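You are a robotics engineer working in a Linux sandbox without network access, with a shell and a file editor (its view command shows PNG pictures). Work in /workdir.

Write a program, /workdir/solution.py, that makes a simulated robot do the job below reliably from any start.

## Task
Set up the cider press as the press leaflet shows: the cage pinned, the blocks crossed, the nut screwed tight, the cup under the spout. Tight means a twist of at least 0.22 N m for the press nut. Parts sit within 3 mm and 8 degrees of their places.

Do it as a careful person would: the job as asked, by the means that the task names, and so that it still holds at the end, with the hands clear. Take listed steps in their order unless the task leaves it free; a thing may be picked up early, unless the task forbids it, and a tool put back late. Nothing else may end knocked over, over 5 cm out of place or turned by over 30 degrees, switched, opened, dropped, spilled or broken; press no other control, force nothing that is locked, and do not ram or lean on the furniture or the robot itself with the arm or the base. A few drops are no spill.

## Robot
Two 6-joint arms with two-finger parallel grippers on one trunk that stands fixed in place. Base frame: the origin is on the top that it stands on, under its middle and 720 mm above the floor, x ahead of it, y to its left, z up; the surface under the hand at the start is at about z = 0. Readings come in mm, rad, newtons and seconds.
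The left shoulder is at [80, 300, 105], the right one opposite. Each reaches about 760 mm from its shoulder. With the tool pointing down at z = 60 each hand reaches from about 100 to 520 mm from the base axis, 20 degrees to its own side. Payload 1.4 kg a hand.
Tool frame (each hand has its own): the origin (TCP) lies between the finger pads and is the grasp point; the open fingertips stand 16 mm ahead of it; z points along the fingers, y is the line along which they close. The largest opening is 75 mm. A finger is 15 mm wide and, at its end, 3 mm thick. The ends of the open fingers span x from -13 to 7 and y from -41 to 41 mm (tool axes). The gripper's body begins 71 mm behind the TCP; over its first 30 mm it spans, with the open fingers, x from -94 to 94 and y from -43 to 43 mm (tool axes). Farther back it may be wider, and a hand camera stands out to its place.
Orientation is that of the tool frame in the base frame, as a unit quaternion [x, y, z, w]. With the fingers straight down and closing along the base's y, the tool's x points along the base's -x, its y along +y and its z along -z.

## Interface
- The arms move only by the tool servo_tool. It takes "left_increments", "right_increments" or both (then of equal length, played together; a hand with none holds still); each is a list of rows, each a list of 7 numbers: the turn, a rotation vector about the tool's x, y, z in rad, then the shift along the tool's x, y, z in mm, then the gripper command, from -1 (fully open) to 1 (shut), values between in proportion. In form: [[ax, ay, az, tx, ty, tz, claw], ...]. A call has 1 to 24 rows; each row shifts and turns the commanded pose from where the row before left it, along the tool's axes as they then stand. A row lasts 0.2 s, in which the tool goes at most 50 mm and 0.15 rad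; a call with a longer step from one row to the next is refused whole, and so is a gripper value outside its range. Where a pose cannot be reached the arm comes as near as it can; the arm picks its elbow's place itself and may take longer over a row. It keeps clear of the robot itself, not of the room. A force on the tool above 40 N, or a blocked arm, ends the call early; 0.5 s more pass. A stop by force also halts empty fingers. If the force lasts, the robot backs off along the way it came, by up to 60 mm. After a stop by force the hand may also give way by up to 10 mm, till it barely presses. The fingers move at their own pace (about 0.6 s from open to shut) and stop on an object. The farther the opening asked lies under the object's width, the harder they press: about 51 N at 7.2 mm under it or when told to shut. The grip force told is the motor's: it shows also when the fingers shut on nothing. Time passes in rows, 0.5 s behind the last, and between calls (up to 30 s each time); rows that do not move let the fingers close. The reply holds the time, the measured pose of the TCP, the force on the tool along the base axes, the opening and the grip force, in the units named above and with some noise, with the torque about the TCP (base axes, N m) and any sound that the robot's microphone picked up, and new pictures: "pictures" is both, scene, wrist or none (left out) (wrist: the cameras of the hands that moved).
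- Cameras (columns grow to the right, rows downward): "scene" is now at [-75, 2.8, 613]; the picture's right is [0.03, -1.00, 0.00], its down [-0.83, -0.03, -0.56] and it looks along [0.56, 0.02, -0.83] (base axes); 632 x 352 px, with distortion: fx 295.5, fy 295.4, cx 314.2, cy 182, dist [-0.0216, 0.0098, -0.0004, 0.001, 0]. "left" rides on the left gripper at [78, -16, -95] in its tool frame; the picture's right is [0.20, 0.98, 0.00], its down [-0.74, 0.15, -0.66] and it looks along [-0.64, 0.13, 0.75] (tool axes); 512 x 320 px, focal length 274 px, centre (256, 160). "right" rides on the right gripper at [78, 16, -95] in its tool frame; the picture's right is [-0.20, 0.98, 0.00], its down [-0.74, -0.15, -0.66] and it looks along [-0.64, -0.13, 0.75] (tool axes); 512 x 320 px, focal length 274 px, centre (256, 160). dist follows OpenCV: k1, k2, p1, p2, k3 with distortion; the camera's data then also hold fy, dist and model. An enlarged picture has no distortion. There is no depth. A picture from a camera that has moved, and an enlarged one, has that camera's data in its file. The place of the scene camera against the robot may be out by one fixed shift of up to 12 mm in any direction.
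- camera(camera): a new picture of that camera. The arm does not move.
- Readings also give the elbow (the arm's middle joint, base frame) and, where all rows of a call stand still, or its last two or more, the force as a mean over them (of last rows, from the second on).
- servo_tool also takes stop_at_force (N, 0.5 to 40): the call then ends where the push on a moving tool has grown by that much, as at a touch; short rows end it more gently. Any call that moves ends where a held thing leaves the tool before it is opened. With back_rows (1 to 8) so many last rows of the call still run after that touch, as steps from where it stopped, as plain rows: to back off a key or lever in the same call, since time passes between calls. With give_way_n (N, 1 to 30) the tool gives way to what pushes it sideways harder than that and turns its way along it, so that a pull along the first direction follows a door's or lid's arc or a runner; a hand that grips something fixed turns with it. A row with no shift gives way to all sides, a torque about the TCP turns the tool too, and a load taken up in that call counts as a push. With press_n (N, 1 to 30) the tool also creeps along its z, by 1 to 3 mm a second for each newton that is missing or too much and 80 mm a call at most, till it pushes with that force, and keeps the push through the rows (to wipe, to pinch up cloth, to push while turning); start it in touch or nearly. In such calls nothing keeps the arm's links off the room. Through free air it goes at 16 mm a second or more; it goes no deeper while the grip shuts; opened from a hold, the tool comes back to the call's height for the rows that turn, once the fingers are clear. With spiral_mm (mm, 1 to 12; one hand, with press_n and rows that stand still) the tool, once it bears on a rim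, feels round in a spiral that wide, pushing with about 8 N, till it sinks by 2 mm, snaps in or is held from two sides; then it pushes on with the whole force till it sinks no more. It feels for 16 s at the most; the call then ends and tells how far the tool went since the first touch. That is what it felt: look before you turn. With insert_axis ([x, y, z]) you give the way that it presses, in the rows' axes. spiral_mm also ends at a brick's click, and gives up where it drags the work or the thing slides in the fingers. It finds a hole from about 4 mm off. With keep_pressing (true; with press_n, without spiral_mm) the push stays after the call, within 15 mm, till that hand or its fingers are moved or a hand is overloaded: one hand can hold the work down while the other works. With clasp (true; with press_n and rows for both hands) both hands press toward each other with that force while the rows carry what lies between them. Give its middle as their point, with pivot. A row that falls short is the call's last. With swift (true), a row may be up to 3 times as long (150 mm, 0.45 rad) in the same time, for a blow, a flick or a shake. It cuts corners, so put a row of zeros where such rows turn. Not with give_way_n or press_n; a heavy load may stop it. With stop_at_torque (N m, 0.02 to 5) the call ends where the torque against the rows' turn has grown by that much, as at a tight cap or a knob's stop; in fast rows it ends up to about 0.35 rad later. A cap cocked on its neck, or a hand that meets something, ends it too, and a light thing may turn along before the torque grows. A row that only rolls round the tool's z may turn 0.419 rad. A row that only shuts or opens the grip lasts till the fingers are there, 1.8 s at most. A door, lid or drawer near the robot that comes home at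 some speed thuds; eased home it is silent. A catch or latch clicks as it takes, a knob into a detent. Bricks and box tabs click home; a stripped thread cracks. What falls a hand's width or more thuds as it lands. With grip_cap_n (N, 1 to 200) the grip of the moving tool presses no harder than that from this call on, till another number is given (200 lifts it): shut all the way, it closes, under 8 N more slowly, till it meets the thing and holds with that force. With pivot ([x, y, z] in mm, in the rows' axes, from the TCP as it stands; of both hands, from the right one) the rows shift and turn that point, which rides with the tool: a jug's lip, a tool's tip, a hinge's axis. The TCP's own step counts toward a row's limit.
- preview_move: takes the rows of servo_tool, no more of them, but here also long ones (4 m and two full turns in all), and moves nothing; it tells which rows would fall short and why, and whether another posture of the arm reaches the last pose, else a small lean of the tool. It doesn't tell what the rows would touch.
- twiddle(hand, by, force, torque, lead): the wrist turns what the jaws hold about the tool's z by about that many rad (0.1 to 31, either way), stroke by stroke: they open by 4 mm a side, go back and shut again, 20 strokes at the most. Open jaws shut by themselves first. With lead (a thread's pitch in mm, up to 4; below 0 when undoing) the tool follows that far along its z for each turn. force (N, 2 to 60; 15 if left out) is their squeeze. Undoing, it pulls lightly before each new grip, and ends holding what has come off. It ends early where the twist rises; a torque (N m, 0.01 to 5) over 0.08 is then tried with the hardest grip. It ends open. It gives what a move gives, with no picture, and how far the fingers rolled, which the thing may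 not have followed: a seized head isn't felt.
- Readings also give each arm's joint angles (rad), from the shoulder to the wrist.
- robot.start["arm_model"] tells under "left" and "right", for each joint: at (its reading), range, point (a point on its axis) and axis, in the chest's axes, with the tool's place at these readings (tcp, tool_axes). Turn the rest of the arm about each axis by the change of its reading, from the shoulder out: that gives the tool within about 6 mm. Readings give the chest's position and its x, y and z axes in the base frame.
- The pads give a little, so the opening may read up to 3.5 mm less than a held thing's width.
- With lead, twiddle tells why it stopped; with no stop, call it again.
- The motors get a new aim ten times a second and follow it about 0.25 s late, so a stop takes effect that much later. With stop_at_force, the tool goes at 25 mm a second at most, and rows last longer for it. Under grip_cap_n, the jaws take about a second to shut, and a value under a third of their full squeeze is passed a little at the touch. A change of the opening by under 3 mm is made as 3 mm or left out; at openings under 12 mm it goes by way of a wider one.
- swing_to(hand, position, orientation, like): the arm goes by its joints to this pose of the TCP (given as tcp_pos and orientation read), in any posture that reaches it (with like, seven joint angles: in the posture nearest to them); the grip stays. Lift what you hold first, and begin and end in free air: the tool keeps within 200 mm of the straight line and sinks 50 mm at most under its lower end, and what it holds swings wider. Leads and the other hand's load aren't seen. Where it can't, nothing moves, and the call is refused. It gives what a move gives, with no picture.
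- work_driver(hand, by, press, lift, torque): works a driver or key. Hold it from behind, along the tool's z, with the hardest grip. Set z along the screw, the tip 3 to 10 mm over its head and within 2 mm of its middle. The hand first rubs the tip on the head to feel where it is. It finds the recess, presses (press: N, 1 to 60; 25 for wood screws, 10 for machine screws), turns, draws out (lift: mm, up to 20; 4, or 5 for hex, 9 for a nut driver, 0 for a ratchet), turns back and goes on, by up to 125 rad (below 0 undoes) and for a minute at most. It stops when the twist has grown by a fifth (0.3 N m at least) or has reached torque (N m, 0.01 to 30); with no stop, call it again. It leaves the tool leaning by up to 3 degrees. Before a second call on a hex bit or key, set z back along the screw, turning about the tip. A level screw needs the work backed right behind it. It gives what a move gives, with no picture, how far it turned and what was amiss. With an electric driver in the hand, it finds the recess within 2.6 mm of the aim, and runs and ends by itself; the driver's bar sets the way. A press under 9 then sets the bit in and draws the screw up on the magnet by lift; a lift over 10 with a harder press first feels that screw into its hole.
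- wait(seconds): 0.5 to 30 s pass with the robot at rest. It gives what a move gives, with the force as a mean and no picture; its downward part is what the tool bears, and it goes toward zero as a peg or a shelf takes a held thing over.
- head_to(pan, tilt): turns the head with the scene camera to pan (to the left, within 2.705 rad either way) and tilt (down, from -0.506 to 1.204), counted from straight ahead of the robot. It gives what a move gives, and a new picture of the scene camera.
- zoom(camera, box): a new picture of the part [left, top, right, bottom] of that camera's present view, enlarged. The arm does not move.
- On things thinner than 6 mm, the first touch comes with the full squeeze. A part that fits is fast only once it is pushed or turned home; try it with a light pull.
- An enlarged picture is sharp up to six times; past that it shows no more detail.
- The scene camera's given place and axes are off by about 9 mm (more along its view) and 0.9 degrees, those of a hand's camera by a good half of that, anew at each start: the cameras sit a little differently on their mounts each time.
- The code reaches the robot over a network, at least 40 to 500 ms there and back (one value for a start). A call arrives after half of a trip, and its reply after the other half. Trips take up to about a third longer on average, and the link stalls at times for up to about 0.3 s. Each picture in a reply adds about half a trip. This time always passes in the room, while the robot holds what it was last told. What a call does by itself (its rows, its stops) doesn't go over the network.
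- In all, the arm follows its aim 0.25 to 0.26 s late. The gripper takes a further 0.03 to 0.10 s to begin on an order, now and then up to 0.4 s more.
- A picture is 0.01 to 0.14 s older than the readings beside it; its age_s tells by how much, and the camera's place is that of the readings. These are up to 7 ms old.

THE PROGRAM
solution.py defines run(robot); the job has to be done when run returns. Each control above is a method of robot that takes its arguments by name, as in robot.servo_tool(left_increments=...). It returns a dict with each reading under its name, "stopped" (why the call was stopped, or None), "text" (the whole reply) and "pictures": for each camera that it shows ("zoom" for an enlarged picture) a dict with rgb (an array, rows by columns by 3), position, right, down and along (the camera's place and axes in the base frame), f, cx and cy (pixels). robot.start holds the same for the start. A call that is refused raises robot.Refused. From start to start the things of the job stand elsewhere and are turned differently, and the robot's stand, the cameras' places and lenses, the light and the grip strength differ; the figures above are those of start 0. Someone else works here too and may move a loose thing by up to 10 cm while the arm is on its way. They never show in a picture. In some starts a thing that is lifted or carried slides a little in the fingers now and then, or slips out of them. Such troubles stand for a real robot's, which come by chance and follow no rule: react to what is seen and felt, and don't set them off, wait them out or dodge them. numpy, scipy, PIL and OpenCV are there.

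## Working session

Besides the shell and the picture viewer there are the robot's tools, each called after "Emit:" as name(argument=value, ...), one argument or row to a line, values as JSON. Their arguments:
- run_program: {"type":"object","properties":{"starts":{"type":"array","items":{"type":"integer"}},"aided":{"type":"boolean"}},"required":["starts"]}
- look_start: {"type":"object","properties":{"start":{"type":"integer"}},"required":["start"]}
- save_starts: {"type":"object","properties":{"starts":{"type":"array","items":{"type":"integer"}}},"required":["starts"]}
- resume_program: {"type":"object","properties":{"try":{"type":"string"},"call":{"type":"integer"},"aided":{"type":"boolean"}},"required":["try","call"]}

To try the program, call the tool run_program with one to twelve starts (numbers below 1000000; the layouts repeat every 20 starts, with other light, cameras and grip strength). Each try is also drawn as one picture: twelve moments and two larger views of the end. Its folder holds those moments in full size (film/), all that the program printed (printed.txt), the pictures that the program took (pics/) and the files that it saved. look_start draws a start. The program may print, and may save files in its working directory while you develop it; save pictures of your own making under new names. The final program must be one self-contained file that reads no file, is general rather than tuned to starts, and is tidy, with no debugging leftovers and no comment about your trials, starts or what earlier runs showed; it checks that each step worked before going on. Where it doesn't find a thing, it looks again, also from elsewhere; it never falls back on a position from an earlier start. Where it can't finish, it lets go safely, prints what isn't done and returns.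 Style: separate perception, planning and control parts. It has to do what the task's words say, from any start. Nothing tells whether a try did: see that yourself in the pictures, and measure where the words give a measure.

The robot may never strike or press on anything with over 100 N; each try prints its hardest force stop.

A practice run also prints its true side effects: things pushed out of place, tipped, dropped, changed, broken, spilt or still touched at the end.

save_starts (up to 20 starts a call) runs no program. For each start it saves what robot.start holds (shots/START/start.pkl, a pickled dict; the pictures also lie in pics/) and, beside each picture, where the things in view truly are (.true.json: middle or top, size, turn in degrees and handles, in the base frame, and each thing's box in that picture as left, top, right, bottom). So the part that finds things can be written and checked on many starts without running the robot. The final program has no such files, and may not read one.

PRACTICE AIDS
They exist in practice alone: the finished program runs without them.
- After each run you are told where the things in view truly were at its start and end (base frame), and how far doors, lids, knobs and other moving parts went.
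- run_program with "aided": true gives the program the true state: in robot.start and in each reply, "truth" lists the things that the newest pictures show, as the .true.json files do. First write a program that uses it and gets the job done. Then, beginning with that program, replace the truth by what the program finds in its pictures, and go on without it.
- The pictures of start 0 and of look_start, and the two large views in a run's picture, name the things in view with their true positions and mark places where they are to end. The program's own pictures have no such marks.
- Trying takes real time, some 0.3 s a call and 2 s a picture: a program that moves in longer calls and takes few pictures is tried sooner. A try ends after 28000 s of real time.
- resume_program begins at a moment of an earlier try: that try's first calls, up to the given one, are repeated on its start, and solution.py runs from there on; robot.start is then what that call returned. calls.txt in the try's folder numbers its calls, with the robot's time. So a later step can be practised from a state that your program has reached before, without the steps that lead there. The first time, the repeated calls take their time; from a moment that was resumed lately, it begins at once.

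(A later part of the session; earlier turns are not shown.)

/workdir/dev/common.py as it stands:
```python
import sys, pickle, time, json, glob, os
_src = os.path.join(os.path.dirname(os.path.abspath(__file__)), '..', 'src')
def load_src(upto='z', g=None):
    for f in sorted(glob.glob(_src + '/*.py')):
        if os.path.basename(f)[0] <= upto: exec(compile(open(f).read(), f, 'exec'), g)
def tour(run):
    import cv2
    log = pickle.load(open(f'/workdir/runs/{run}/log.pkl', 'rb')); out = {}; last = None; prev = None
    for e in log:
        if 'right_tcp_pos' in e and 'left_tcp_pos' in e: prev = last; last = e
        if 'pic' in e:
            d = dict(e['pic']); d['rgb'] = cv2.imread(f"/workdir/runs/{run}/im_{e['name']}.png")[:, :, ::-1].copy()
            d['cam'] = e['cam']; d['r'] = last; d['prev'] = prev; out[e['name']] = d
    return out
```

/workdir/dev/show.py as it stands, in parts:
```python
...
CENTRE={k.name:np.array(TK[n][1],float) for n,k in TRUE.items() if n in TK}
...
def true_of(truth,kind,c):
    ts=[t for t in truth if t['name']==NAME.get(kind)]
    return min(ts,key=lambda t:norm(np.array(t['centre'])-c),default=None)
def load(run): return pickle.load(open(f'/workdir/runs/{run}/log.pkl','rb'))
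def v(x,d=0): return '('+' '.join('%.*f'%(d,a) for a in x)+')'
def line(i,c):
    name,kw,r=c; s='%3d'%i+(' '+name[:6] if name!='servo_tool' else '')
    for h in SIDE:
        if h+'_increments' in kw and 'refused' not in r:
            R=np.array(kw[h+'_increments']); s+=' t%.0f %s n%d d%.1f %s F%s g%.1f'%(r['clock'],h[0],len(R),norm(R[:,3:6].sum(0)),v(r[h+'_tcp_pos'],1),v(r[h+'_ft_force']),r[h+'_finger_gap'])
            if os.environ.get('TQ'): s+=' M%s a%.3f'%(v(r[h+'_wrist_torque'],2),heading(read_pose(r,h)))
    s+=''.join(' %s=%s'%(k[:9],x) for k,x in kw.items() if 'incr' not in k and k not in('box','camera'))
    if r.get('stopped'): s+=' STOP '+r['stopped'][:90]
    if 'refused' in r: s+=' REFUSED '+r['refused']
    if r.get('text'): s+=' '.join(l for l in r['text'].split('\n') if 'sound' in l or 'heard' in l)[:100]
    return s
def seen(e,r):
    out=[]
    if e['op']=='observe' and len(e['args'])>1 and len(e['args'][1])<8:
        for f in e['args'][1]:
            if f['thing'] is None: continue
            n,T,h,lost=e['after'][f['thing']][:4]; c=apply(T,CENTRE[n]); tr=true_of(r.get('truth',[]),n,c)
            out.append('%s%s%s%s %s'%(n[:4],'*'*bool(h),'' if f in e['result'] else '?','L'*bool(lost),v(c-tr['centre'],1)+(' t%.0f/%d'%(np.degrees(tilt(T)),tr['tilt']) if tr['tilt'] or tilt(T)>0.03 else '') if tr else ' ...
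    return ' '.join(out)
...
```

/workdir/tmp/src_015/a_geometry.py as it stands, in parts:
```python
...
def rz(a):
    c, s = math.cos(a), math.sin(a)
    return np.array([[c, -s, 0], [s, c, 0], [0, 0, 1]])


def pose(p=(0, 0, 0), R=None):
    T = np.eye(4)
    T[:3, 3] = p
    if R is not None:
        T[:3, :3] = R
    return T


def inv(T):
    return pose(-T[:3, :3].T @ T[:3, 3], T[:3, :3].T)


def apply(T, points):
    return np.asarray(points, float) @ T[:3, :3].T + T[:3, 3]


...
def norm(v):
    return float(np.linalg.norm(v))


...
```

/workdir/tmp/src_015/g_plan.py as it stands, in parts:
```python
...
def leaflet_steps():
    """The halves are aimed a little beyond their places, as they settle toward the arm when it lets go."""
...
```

```bash
cd /workdir/dev; export OMP_NUM_THREADS=1 OPENBLAS_NUM_THREADS=1; cat > creep.py <<'E'
"""creep.py RUNS: how the stack moves while the nut is screwed"""
from show import *
steps=leaflet_steps()
for run in sys.argv[1:]:
    LOG,EV=load(run); press=None; seen={}; hist=[]
    for i,(n,kw,r) in enumerate(LOG):
        for t in r.get('truth',[]):
            if t['name']=='cider press': press=pose(np.array(t['centre'])*[1,1,0],rz(np.radians(t['yaw']+90)))@pose([12,0,0])
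        for k,s in enumerate(steps):
            c=apply(s.place,CENTRE[s.kind.name]); t=press is not None and true_of(r.get('truth',[]),s.kind.name,apply(press,c))
            if t and norm(apply(inv(press),t['centre'])-c)<12: seen[k]=apply(inv(press),t['centre'])-c
        hist.append(dict(seen))
    sc=[e['call'] for e in EV if e['tag']=='>screw']; st=[e['call'] for e in EV if e['tag']=='>stroke']
    if not st: continue
    end=[e['call'] for e in EV if e['tag']=='<stroke'][-1]
    tz=[round(c[2][('left' if 'left_increments' in c[1] else 'right')+'_wrist_torque'][2],2) for c in LOG[st[-1]+7:end-3] if c[0]=='servo_tool']
    out=['%d:%s>%s>%s'%(k,v(hist[sc[0]][k][:2]),v(hist[st[-1]][k][:2]),v(hist[-1][k][:2])) for k in range(12) if k in hist[sc[0]] and (norm((hist[-1][k]-hist[sc[0]][k])[:2])>1.2 or norm(hist[-1][k][:2])>2.4)]
    print(run[:3]+run[9:],'n',len(tz),'max',max(tz,default=0),' '.join(out))
E
python3 creep.py $(ls ../runs | grep "01[345]_")
```

```text
01344 n 11 max 0.39 
01351 n 18 max 0.39 3:(2 2)>(2 2)>(2 2)
01355 n 6 max 0.83 
01357 n 16 max 0.49 4:(1 -1)>(1 -1)>(2 -0) 11:(1 0)>(1 0)>(0 -1)
01359 n 15 max 0.64 8:(1 0)>(0 1)>(0 1) 11:(0 0)>(-1 1)>(-1 1)
01441 n 8 max 0.61 
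01445 n 5 max 0.55 
01446 n 18 max 0.58 4:(-1 -0)>(0 1)>(2 2) 6:(1 -1)>(0 -1)>(-2 -1) 8:(-1 0)>(-2 0)>(-2 1) 9:(1 1)>(0 0)>(0 -1) 10:(1 1)>(1 0)>(0 -1) 11:(1 0)>(0 0)>(-1 -1)
01447 n 16 max 0.47 4:(1 -0)>(1 -1)>(0 -1) 7:(0 0)>(-1 0)>(-2 0)
01449 n 7 max 0.63 
01450 n 15 max 0.55 
01453 n 19 max 0.36 10:(1 0)>(1 0)>(0 -1)
01456 n 16 max 0.59 6:(0 -1)>(-1 -1)>(-2 -1) 9:(0 -1)>(0 -2)>(-1 -2) 10:(1 0)>(0 -1)>(0 -1) 11:(0 0)>(-1 -1)>(-1 -1)
01458 n 11 max 0.61 
01460 n 17 max 0.58 
0151 n 13 max 0.64 
0152 n 15 max 0.49 3:(-0 2)>(-0 3)>(-0 3) 11:(0 -1)>(0 -1)>(1 0)
01528 n 16 max 0.45 
0153 n 17 max 0.43 2:(-1 -2)>(-1 -2)>(-2 -2)
0154 n 18 max 0.41 8:(0 -1)>(0 -1)>(-1 0)
01543 n 11 max 0.58 
01556 n 16 max 0.49 
01563 n 17 max 0.4 9:(0 0)>(0 0)>(1 1)
01567 n 14 max 0.34 4:(1 -1)>(1 -1)>(3 -0) 10:(1 1)>(1 1)>(0 0)
01568 n 15 max 0.54 7:(1 1)>(1 1)>(0 0)
01575 n 9 max 0.61 
01579 n 15 max 0.58 
```

```bash
cd /workdir/dev; export OMP_NUM_THREADS=1 OPENBLAS_NUM_THREADS=1; cat > /tmp/t3.py <<'E'
import sys; sys.path.insert(0,'/workdir/dev')
from show import *
for run in sys.argv[1:]:
    LOG,EV=load(run); st=[e['call'] for e in EV if e['tag']=='>stroke'][-1]; end=[e['call'] for e in EV if e['tag']=='<stroke'][-1]; last={}; print(run)
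    for i in range(st+1,end+3):
        n,kw,r=LOG[i]; ch=[]
        ts=[t for t in r.get('truth',[]) if abs(t['centre'][0]-292)<110 and abs(t['centre'][1]+140)<100]
        for t in ts:
            key=(t['name'].split()[-1],round((t['centre'][0]-292)/30),round((t['centre'][1]-ts[-1]['centre'][1])/30),round(t['centre'][2]/20)); val=np.r_[t['centre'],t['yaw'],t['tilt']]
            key=(t['name'].split()[-1],round((t['centre'][0]-292)/30),round((t['centre'][1]+155)/31),round(t['centre'][2]/20))
            if key in last and abs(val-last[key]).max()>0: ch.append('%s%d%d%s'%(key[0][:4],key[1],key[2],v(val-last[key]).replace(' ',',').replace('-0','0')))
            last[key]=val
        if n=='servo_tool':
            h='left' if 'left_increments' in kw else 'right'
            print(' ',i,h[0],'n%d'%len(kw[h+'_increments']),'%.2f'%r[h+'_wrist_torque'][2],v(r[h+'_ft_force']),'S'*bool(r.get('stopped')),' '.join(ch))
        elif ch: print(' ',i,n,' '.join(ch))
E
python3 /tmp/t3.py 014_start46 013_start57 015_start67 | cut -c1-190
```

```text
014_start46
  622 r n9 0.06 (2 -0 4)  
  623 l n14 -0.09 (-1 6 -4)  
  625 l n6 -0.01 (2 -9 5)  
  627 l n2 0.08 (2 -9 6)  
  628 l n8 0.01 (0 -2 0)  
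  629 l n1 -0.01 (2 -3 1)  
  630 l n1 0.07 (2 -3 3)  bloc12(0,1,0,0,0) bloc03(0,0,0,1,0)
  631 l n23 -0.22 (-1 5 1) S bloc12(1,0,0,0,0)
  632 l n4 0.27 (0 -3 2)  bloc12(-1,-1,0,0,0)
  633 l n4 0.38 (-2 4 0)  lid12(1,0,0,0,0) bloc12(0,1,0,0,0) nut02(0,0,0,-1,0)
  634 l n4 0.48 (-2 1 0)  
  635 l n4 0.46 (-1 -3 1)  plat02(-1,-1,0,0,0) nut02(0,0,0,-1,0)
  636 l n4 0.55 (-1 -3 2)  bloc-12(0,-1,0,0,0) bloc03(-1,0,0,0,0) nut02(0,0,0,-1,0)
  637 l n4 0.58 (-1 -3 2)  nut02(0,0,0,-1,0)
  638 l n4 0.44 (1 -6 5)  bloc12(0,0,0,1,0) bloc-12(0,0,0,1,0) wash02(0,0,0,1,0)
  639 l n4 0.54 (-0 -2 2)  bloc03(0,0,0,-360,0) wash02(0,-1,0,0,0) nut02(0,0,0,-1,0)
  640 l n4 0.53 (2 -8 2)  lid12(1,0,0,0,0) plat02(0,0,0,1,0) nut02(0,0,0,-1,0)
  641 l n4 0.57 (-1 -1 1)  
  642 l n4 0.47 (-2 1 1)  lid12(0,1,0,0,0) nut02(0,0,0,-1,0)
  643 l n4 0.49 (-1 -2 2)  half03(1,0,0,0,0)
  644 l n4 0.46 (-1 0 -1)  wash02(-1,0,0,0,0)
  645 l n4 0.46 (-0 -1 -0)  pin32(0,0,0,0,1) pin-32(0,0,0,0,-1) bloc03(-1,0,0,0,0) nut02(0,0,0,-1,0)
  646 l n1 0.09 (1 -2 0)  pin-32(0,0,0,0,1) bloc01(0,0,0,1,0)
  647 l n11 -0.04 (0 -0 -1)  
  650 l n13 0.05 (2 -2 3)  
013_start57
  749 r n9 -0.02 (1 0 2)  
  751 r n6 -0.04 (-1 1 0)  
  753 r n9 -0.02 (1 1 1)  
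  754 r n1 -0.02 (-0 0 -2)  
  755 r n1 -0.01 (-1 -1 -0)  nut00(0,0,0,2,0)
  756 r n15 -0.17 (-1 0 0) S nut00(0,0,0,-1,0)
  757 r n4 0.30 (3 -2 0)  nut00(0,0,0,-1,0)
  758 r n4 0.48 (3 -3 0)  nut00(0,0,0,-1,0)
  759 r n4 0.49 (4 -3 1)  plat00(0,0,0,1,0) nut00(0,0,0,-2,0)
  760 r n4 0.39 (2 -2 0)  nut00(0,0,0,-1,0)
  761 r n4 0.36 (1 -2 0)  nut00(0,0,0,-1,0)
  762 r n4 0.47 (3 -3 -0)  bloc01(-1,0,0,0,0) wash00(-1,0,0,0,0) nut00(0,0,0,-1,0)
  763 r n4 0.42 (1 -2 0)  nut00(0,0,0,-2,0)
  764 r n4 0.24 (3 1 3)  
  765 r n4 0.21 (0 -2 -1)  bloc01(0,0,0,1,0) wash00(0,0,0,1,0)
  766 r n4 0.33 (2 -2 1)  lid10(1,0,0,0,0) nut00(0,0,0,-1,0)
  767 r n4 0.12 (1 -2 -0)  bloc10(0,0,0,1,0) wash00(0,-1,0,0,0)
  768 r n4 0.13 (-2 -2 -0)  lid10(0,1,0,0,0)
  769 r n4 0.22 (1 -0 1)  bloc-10(0,-1,0,0,0)
  770 r n4 0.30 (-0 -3 0)  
  771 r n1 0.07 (0 -1 -0)  
  772 r n11 0.03 (-0 -1 -1)  
  775 r n9 -0.08 (1 2 -0)  
015_start67
  636 l n16 0.04 (2 -2 2)  
  637 r n16 -0.03 (-1 0 -1)  
  639 r n6 -0.01 (-1 0 -1)  
  641 r n8 0.01 (4 0 4)  
  642 r n1 -0.04 (-0 -0 -0)  
  643 r n22 0.19 (2 -1 -3)  nut00(0,0,0,-84,0)
  644 r n9 -0.08 (-0 2 1) S nut00(0,0,0,-12,0)
  645 r n4 0.29 (0 -3 -0)  nut00(0,0,0,-1,0)
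  646 r n4 0.33 (1 -3 0)  nut00(0,0,0,-1,0)
  647 r n4 0.33 (2 -3 -0)  lid10(0,1,0,0,0) wash00(0,0,0,1,0) nut00(0,0,0,-1,0)
  648 r n4 0.34 (2 -3 0)  
  649 r n4 0.32 (2 0 1)  nut00(0,0,0,-1,0)
  650 r n4 0.34 (2 -3 -0)  lid10(1,0,0,0,0) plat00(-1,-1,0,0,0)
  651 r n4 0.34 (2 -4 -0)  bloc01(0,0,0,1,0) wash00(-1,0,0,0,0) nut00(0,0,0,-1,0)
  652 r n4 0.15 (2 -1 0)  bloc10(0,0,0,1,0)
  653 r n4 0.24 (2 -6 -0)  
  654 r n4 0.08 (1 -0 0)  
  655 r n4 0.32 (2 -3 -0)  half01(0,0,0,1,0) pin30(0,0,0,0,-1) lid10(1,0,0,0,0)
  656 r n1 0.04 (0 -1 -2)  
  657 r n10 0.02 (1 -2 -1)  
  660 r n11 -0.06 (0 0 1)  
```

```bash
cd /workdir; ls runs | cut -c1-3 | uniq | tr '\n' ' '
```

```text
002 003 004 005 006 007 008 009 010 011 012 013 014 015 
```

```bash
cd /workdir && ls && ls runs | tail -15 && wc -l src/*.py && cat src/i_skills.py
```

```text
build.py
dev
old
pics
runs
shots
solution.py
src
start0
tmp
014_start60
014_start63
014_start68
015_start1
015_start2
015_start28
015_start3
015_start4
015_start43
015_start56
015_start63
015_start67
015_start68
015_start75
015_start79
   185 src/a_geometry.py
   447 src/b_shapes.py
   254 src/c_vision.py
   190 src/d_search.py
   288 src/e_world.py
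   258 src/f_watch.py
   554 src/g_plan.py
   165 src/h_control.py
   307 src/i_skills.py
   313 src/j_job.py
  2961 total


# ======================================================================================
# Control: taking, putting and screwing, guided by the pictures
# ======================================================================================

SEATED_TWIST, MOST_TWIST = 0.25, 0.62  # N m; the readings hold up to about 0.2 of the joints' own friction
HUB_SQUEEZE = 46.0  # N; with this the pads slip round the nut's hub at about twice the twist that is asked


class Skills:
    def __init__(self, world, watcher, planner, arms):
        self.world, self.watcher, self.planner, self.arms = world, watcher, planner, arms
        self.origin = []  # the place on the table that the load came from, if it did
        self.source = (np.eye(4), False)  # the tool's pose when it took the load; whether that was a part of the press

    # ---- getting about

    def go(self, hand, q):
        other = next(h for h in SIDE if h != hand)
        for mover, goal in ((other, PARK), (hand, q)):
            if not self.planner.parked(mover) if goal is PARK else abs(self.world.joints(mover) - goal).max() > 0.01:
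                self.arms.travel(mover, self.planner.route(mover, goal, self.arms.load[mover]))

    def go_to(self, hand, T):
        if joint_room(self.planner.posture(hand, T)) < -0.02:
            raise Trouble("a pose is out of reach")
        self.go(hand, inverse(hand, T))

    def park(self):
        self.go("left", PARK)

    def unfold(self):
        """From the start, both arms go up and back, out of the head's view."""
        world, arms = self.world, self.arms
        for hand in SIDE:
            arms.follow(hand, [(shifted(world.read[hand], 70 * UP) @ pose(R=ry(-0.45)), FAST)])
            arms.travel(hand, [(world.joints(hand) + (PARK - world.joints(hand)) * n / 12, 1.0) for n in range(1, 13)])

    def withdraw(self, hand):
        """Takes a hand up from whatever it is at. A load that has hardly left its place stays there."""
        world, arms, thing = self.world, self.arms, self.arms.load[hand]
        if not self.planner.parked(hand):
            arms.relax(hand)
            if thing and arms.miss(hand, self.source[0], 1) < 9:
                arms.glide(hand, self.source[:1], SLOW)
                arms.release(hand, arms.width[hand] + RELEASE_ROOM)
                thing.fitted = self.source[1]
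            elif not thing and arms.claw[hand] == 1 and world.gap[hand] > 3:
                arms.move_fingers(hand, world.gap[hand] + 10)
            arms.travel(hand, [(raised(hand, world.joints(hand), height), 0.2) for height in (20, 40)])

    def back_off(self, hand, near):
        """Takes the fingers out by way of a near pose, to where the hand's camera sees what they have left."""
        hover = self.planner.hover_pose(hand, near, round(self.world.gap[hand]), self.planner.obstacles(hand))
        self.arms.glide(hand, [near, hover], 9)

    def look_from(self, hand, point, distance=330.0):
        """Brings a hand's camera to see a point and gives its picture; None if there is no such view."""
        q = self.planner.view(hand, np.array(point, float), distance)
        if q is not None:
            self.arms.set_gap(hand, 75)
            self.go(hand, q)
            return self.watcher.hand_picture(hand)

    def fail(self, hand, tool, why):
        """Gives up a move. The planner then prefers other poses of the tool, and the arm's place is checked anew."""
        self.planner.shunned.append((hand, tool))
        self.world.distrust(hand)
        raise Trouble(why)

    # ---- taking

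    def grasp(self, hand, thing, grip, squeeze):
        """Brings the open fingers round a thing, looking on the way, and shuts them."""
        world, arms, name = self.world, self.arms, thing.kind.name
        planned = world.pose(thing)

        def check_place():
            if thing.lost or norm((world.pose(thing) - planned)[:3, 3]) > 14:
                raise Trouble(f"the {name} is not where it was")

        if world.doubt(hand, planned @ grip.tool) > 4:
            if picture := self.look_from(hand, world.centre(thing), 260):
                self.watcher.observe(picture, [thing], most=8)
                check_place()
        wide = grip.opening(PICK_ROOM)
        arms.set_gap(hand, wide)
        try:
            self.go_to(hand, self.planner.hover_pose(hand, near_pose(world.pose(thing), grip), wide, self.planner.obstacles(hand)))
        except Trouble as trouble:
            self.fail(hand, planned @ grip.tool, str(trouble))
        self.watcher.look(hand, [thing])
        check_place()
        arms.glide(hand, [near_pose(world.pose(thing), grip)])
        shown = self.watcher.sees(hand, thing)
        check_place()
        T = world.pose(thing)
        if not shown:
            self.fail(hand, T @ grip.tool, f"the {name} does not show before the fingers")
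        if self.planner.pick_site(thing, [10 * UP]).clearance(hand, grip, T) < -3.5:
            raise Trouble(f"there is no room for the fingers at the {name}")
        arrived = arms.settle(hand, near_pose(T, grip), 2.0, 25)
        if not arrived or arms.glide(hand, [T @ grip.tool], SLOW, stop_at_force=TOUCH) or not arms.settle(hand, T @ grip.tool, 1.1):
            self.fail(hand, T @ grip.tool, f"the fingers did not get to the {name}")
        if not arms.shut(hand, grip, squeeze):
            self.fail(hand, T @ grip.tool, f"the fingers did not shut well on the {name}")

    def take(self, plan):
        world, arms, hand, thing = self.world, self.arms, plan.hand, plan.thing
        fitted = thing.fitted
        world.turn_frame(thing, plan.spin)
        self.grasp(hand, thing, plan.grip, CUP_SQUEEZE if thing.kind is CUP else FULL_SQUEEZE)
        self.origin, self.source = [] if fitted else [world.pose(thing)], (world.tool(hand), fitted)
        arms.take_load(hand, thing, plan.grip)
        way = [shifted(world.tool(hand), shift) for shift in reversed(plan.way)]
        if arms.glide(hand, way, 8, stop_at_force=30 if fitted else None) or norm((world.tool(hand) - way[-1])[:3, 3]) > 20:
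            raise Trouble(f"the {thing.kind.name} does not come free")
        self.watcher.look(hand, [thing])

    def drag(self, thing, hand, tool, shift):
        """Pulls a thing along the table, with a fingertip in its hole."""
        world, arms, planned = self.world, self.arms, self.world.centre(thing)
        arms.set_gap(hand, 0)
        self.go_to(hand, shifted(tool, 20 * UP))
        if not self.watcher.inspect(hand, thing) or norm(world.centre(thing) - planned) > 14:
            raise Trouble(f"the {thing.kind.name} is not where it was")
        tool = shifted(tool, world.centre(thing) - planned)
        arms.settle(hand, shifted(tool, 20 * UP), 1.0, 25)
        arms.glide(hand, [tool], SLOW)
        arms.settle(hand, tool, 0.8)
        first = world.tool(hand)
        arms.glide(hand, [shifted(first, -7 * UP), shifted(first, shift - 7 * UP)], SLOW, stop_at_force=TOUCH)
        T, gone = world.pose(thing), (world.tool(hand) - first)[:3, 3] * [1, 1, 0]
        world.turn_frame(thing, inv(T) @ (self.planner.slid(thing, gone) if norm(gone) > 35 else shifted(T, gone)))
        world.loosen(thing, 4, 0.15)
        self.back_off(hand, shifted(world.tool(hand), 30 * UP))
        if not self.watcher.inspect(hand, thing):
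            raise Trouble(f"the {thing.kind.name} did not follow the finger")

    # ---- putting

    def carrying(self, site, spin, shift):
        """The tool's pose that has the load at a site but for a shift, by the latest estimate."""
        return shifted(site.goal() @ spin, shift) @ self.arms.grip(site.thing.hand).tool

    def align(self, site, target, within, most):
        """Looks and corrects until the load is at a target, which moves with the estimate. Tells whether it got there."""
        thing, hand = site.thing, site.thing.hand
        for _ in range(3):
            self.watcher.inspect(hand, thing, site.landmarks)
            small = self.arms.miss(hand, target()) < within + 1.2
            if not self.arms.settle(hand, target(), within, most):
                return False
            if small:
                break
        return True

    def descend(self, site, spin, way, surely):
        """Carries the load along a way to a site. Gives the tool's poses at the points that it has reached."""
        hand, trail = site.thing.hand, []
        for n, shift in enumerate(way):
            target = functools.partial(self.carrying, site, spin, shift)
            precise = n > 0 and norm(shift[:2]) < 14 and (n < 2 or shift[2] < 17)
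            if n > 0 and self.arms.glide(hand, [target()], SLOW, stop_at_force=TOUCH):
                break
            if not self.align(site, target, 0.85 if precise else 1.6, 10 if n else 40):
                break
            if surely:
                self.check_load(site, site.goal() @ spin)
            trail.append(self.world.tool(hand))
        return trail

    def land(self, site, spin, exactly):
        """Sets the load on its ground. Pushed along there it would drag that too, so it is put right by small hops.
        Tells whether it is down."""
        world, arms, thing, hand = self.world, self.arms, site.thing, site.thing.hand
        target = functools.partial(self.carrying, site, spin, site.way[-1] * [1, 1, 0] + 0.3 * UP)
        arms.glide(hand, [target()], SLOW, stop_at_force=TOUCH)
        for n in range(3):
            arms.hand_over(hand)
            self.watcher.inspect(hand, thing, site.landmarks)
            if arms.above(hand, target()) > 1.6:
                arms.glide(hand, [shifted(world.tool(hand), -min(arms.above(hand, target()), 6) * UP)], SLOW, bear=False)
            if arms.above(hand, target()) > 3.2 or arms.miss(hand, target(), 0) > 7:
                return False
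            if not exactly or arms.miss(hand, target(), 0) < 1.1 + 0.25 * n:
                break
            level = shifted(target(), arms.above(hand, target()) * UP)
            arms.glide(hand, [shifted(world.tool(hand), 5 * UP), shifted(level, 5 * UP), level], CREEP)
        return True

    def lower(self, site, surely=True):
        """Brings the load down at a site. Where it meets something it backs out and tries again, aiming away from the side
        that it had strayed to. If it need not go surely to its place, it stays where it meets the ground."""
        world, arms, thing, hand = self.world, self.arms, site.thing, site.thing.hand
        index = site.best(hand, arms.grip(hand), -3.5)[1]
        if index is None:
            raise Trouble(f"the {thing.kind.name} cannot be put down as it is held")
        spin, way = site.spins[index], np.array(site.way)
        if arms.miss(hand, self.carrying(site, spin, way[0])) > 12:
            self.go_to(hand, self.carrying(site, spin, way[0]))
        for _ in range(3):
            world.loosen(thing, 1.0, 0.03)
            trail = self.descend(site, spin, way, surely)
            n = min(len(trail), len(way) - 1)
            if len(trail) == len(way) and (self.land(site, spin, surely and thing.kind not in GUIDED) or not surely):
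                return
            strayed = arms.offsets(hand, self.carrying(site, spin, site.way[n])).mean(0)[:2]
            if n > 0 and norm(strayed) < 4:
                way[n - 1:n + 1, :2] -= 0.6 * strayed.clip(-2, 2)
            world.jolt(0.5, 0.005)
            arms.relax(hand)
            arms.glide(hand, trail[::-1], 8)
        self.fail(hand, self.carrying(site, spin, 0 * UP), f"the {thing.kind.name} does not go into its place")

    def check_load(self, site, T):
        thing, hand = site.thing, site.thing.hand
        for mark in site.landmarks:
            if mark.lost or (mark.kind is PRESS and mark.misses > 1):
                raise Trouble(f"the {mark.kind.name} is not where it was")
        if thing.misses > 3 or site.clearance(hand, self.arms.grip(hand), T) < -4.5:
            raise Trouble(f"the {thing.kind.name} has slid in the fingers")

    def let_go(self, site):
        world, arms, thing, hand = self.world, self.arms, site.thing, site.thing.hand
        grip, T = arms.grip(hand), world.pose(thing)
        arms.release(hand, site.opening(hand, grip, T))
        thing.fitted = bool(site.landmarks) and thing.kind is not CUP
        self.back_off(hand, near_pose(T, grip))
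        for neighbour in site.landmarks[1:]:
            world.loosen(neighbour, 0.6)
        return self.watcher.inspect(hand, thing, site.landmarks)

    def put(self, site, surely=True):
        """Puts the load down at a site. Tells whether it shows there afterwards."""
        self.lower(site, surely)
        return self.let_go(site)

    def set_down(self, thing):
        """Puts the load back where it came from, or else on a free spot."""
        site = self.planner.aside(thing, self.arms.grip(thing.hand), self.origin)
        self.origin = []
        if not site:
            raise Trouble(f"there is no spot for the {thing.kind.name}")
        self.put(site, surely=False)

    # ---- screwing

    def note_turn(self, nut, angle, doubt):
        """Takes in that the nut has been turned clockwise."""
        nut.turns += angle / (2 * np.pi)
        self.world.turn_frame(nut, pose([0, 0, -PITCH * angle / (2 * np.pi)], rz(-angle)))
        self.world.loosen(nut, 0.2 + 0.06 * angle, [0.005, 0.005, doubt])
        self.world.jolt(0.4, 0.01)

    def stir(self, nut, angle, landmarks):
        """Runs the loose nut down its thread: one fingertip goes round and pushes a wing."""
        world, arms, (hand, R) = self.world, self.arms, self.planner.stir(nut)
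        arms.set_gap(hand, 0)
        self.go_to(hand, shifted(stirring(world.pose(nut), R, heading(world.pose(nut)) + np.pi / 2), 28 * UP))
        self.find_nut(hand, nut, landmarks)
        T = world.pose(nut)
        circle = [shifted(stirring(T, R, heading(T) + np.pi / 2 - a), -UP * PITCH * a / (2 * np.pi))
                  for a in np.linspace(0, angle + 1.3, round(6 * angle) + 8)]
        arms.settle(hand, shifted(circle[0], 28 * UP), 1.5, 90)
        if arms.glide(hand, circle[:1], SLOW, stop_at_force=TOUCH) or not arms.settle(hand, circle[0], 1.5):
            raise Trouble("the fingertip did not get between the nut's wings")
        self.note_turn(nut, angle, 0.3)
        if arms.glide(hand, circle[1:] + circle[-2:-5:-1], 9):
            raise Trouble("the fingertip was stopped on its way round")
        self.back_off(hand, shifted(circle[-4], 26 * UP))
        self.find_nut(hand, nut, landmarks)

    def stroke(self, nut, landmarks):
        """Turns the nut by its hub as far as the arm goes. Where the twist rises it goes on slowly, until the nut stays
        behind while the pads slip round it. Tells whether it is tight."""
        world, arms, (hand, grip, spin, angle) = self.world, self.arms, self.planner.stroke(nut)
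        world.turn_frame(nut, spin)
        self.grasp(hand, nut, grip, HUB_SQUEEZE)
        first, twists = world.tool(hand), [0.0]

        def turned():
            return -wrap(heading(world.tool(hand) @ inv(first)) + angle / 2) + angle / 2

        def turn(by, pace, **options):
            axis, T = pose(world.pose(nut)[:3, 3]), world.tool(hand)
            arc = [axis @ pose([0, 0, -PITCH * a / (2 * np.pi)], rz(-a)) @ inv(axis) @ T for a in np.linspace(0, by, round(8 * by) + 2)]
            return arms.glide(hand, arc[1:], pace, **options)

        if turn(angle, TURNING, stop_at_torque=SEATED_TWIST) or arms.twist(hand) > SEATED_TWIST:
            while len(twists) < 15 and twists[-1] < MOST_TWIST and turned() < angle + 0.05:
                turn(0.03, SLOW)
                twists.append(arms.twist(hand))
        self.note_turn(nut, turned(), 0.05)
        unslipped = heading(world.pose(nut))
        arms.move_fingers(hand, grip.opening(PICK_ROOM))
        self.back_off(hand, shifted(world.tool(hand), 28 * UP))
        shown = self.find_nut(hand, nut, landmarks)
        slip = wrap(2 * (heading(world.pose(nut)) - unslipped)) / 2
        return max(twists) > MOST_TWIST or (shown and max(twists) > 0.3 and 0.16 < slip < 0.7)

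    def find_nut(self, hand, nut, landmarks):
        """Looks how the nut stands after it has been turned. Tells whether it shows."""
        pictures = [self.watcher.hand_picture(hand), self.watcher.scene_picture(self.world.centre(nut), 65)]
        self.watcher.find_turn(nut, pictures)
        return any([nut in self.watcher.observe(picture, [*landmarks, nut]) for picture in pictures])
```

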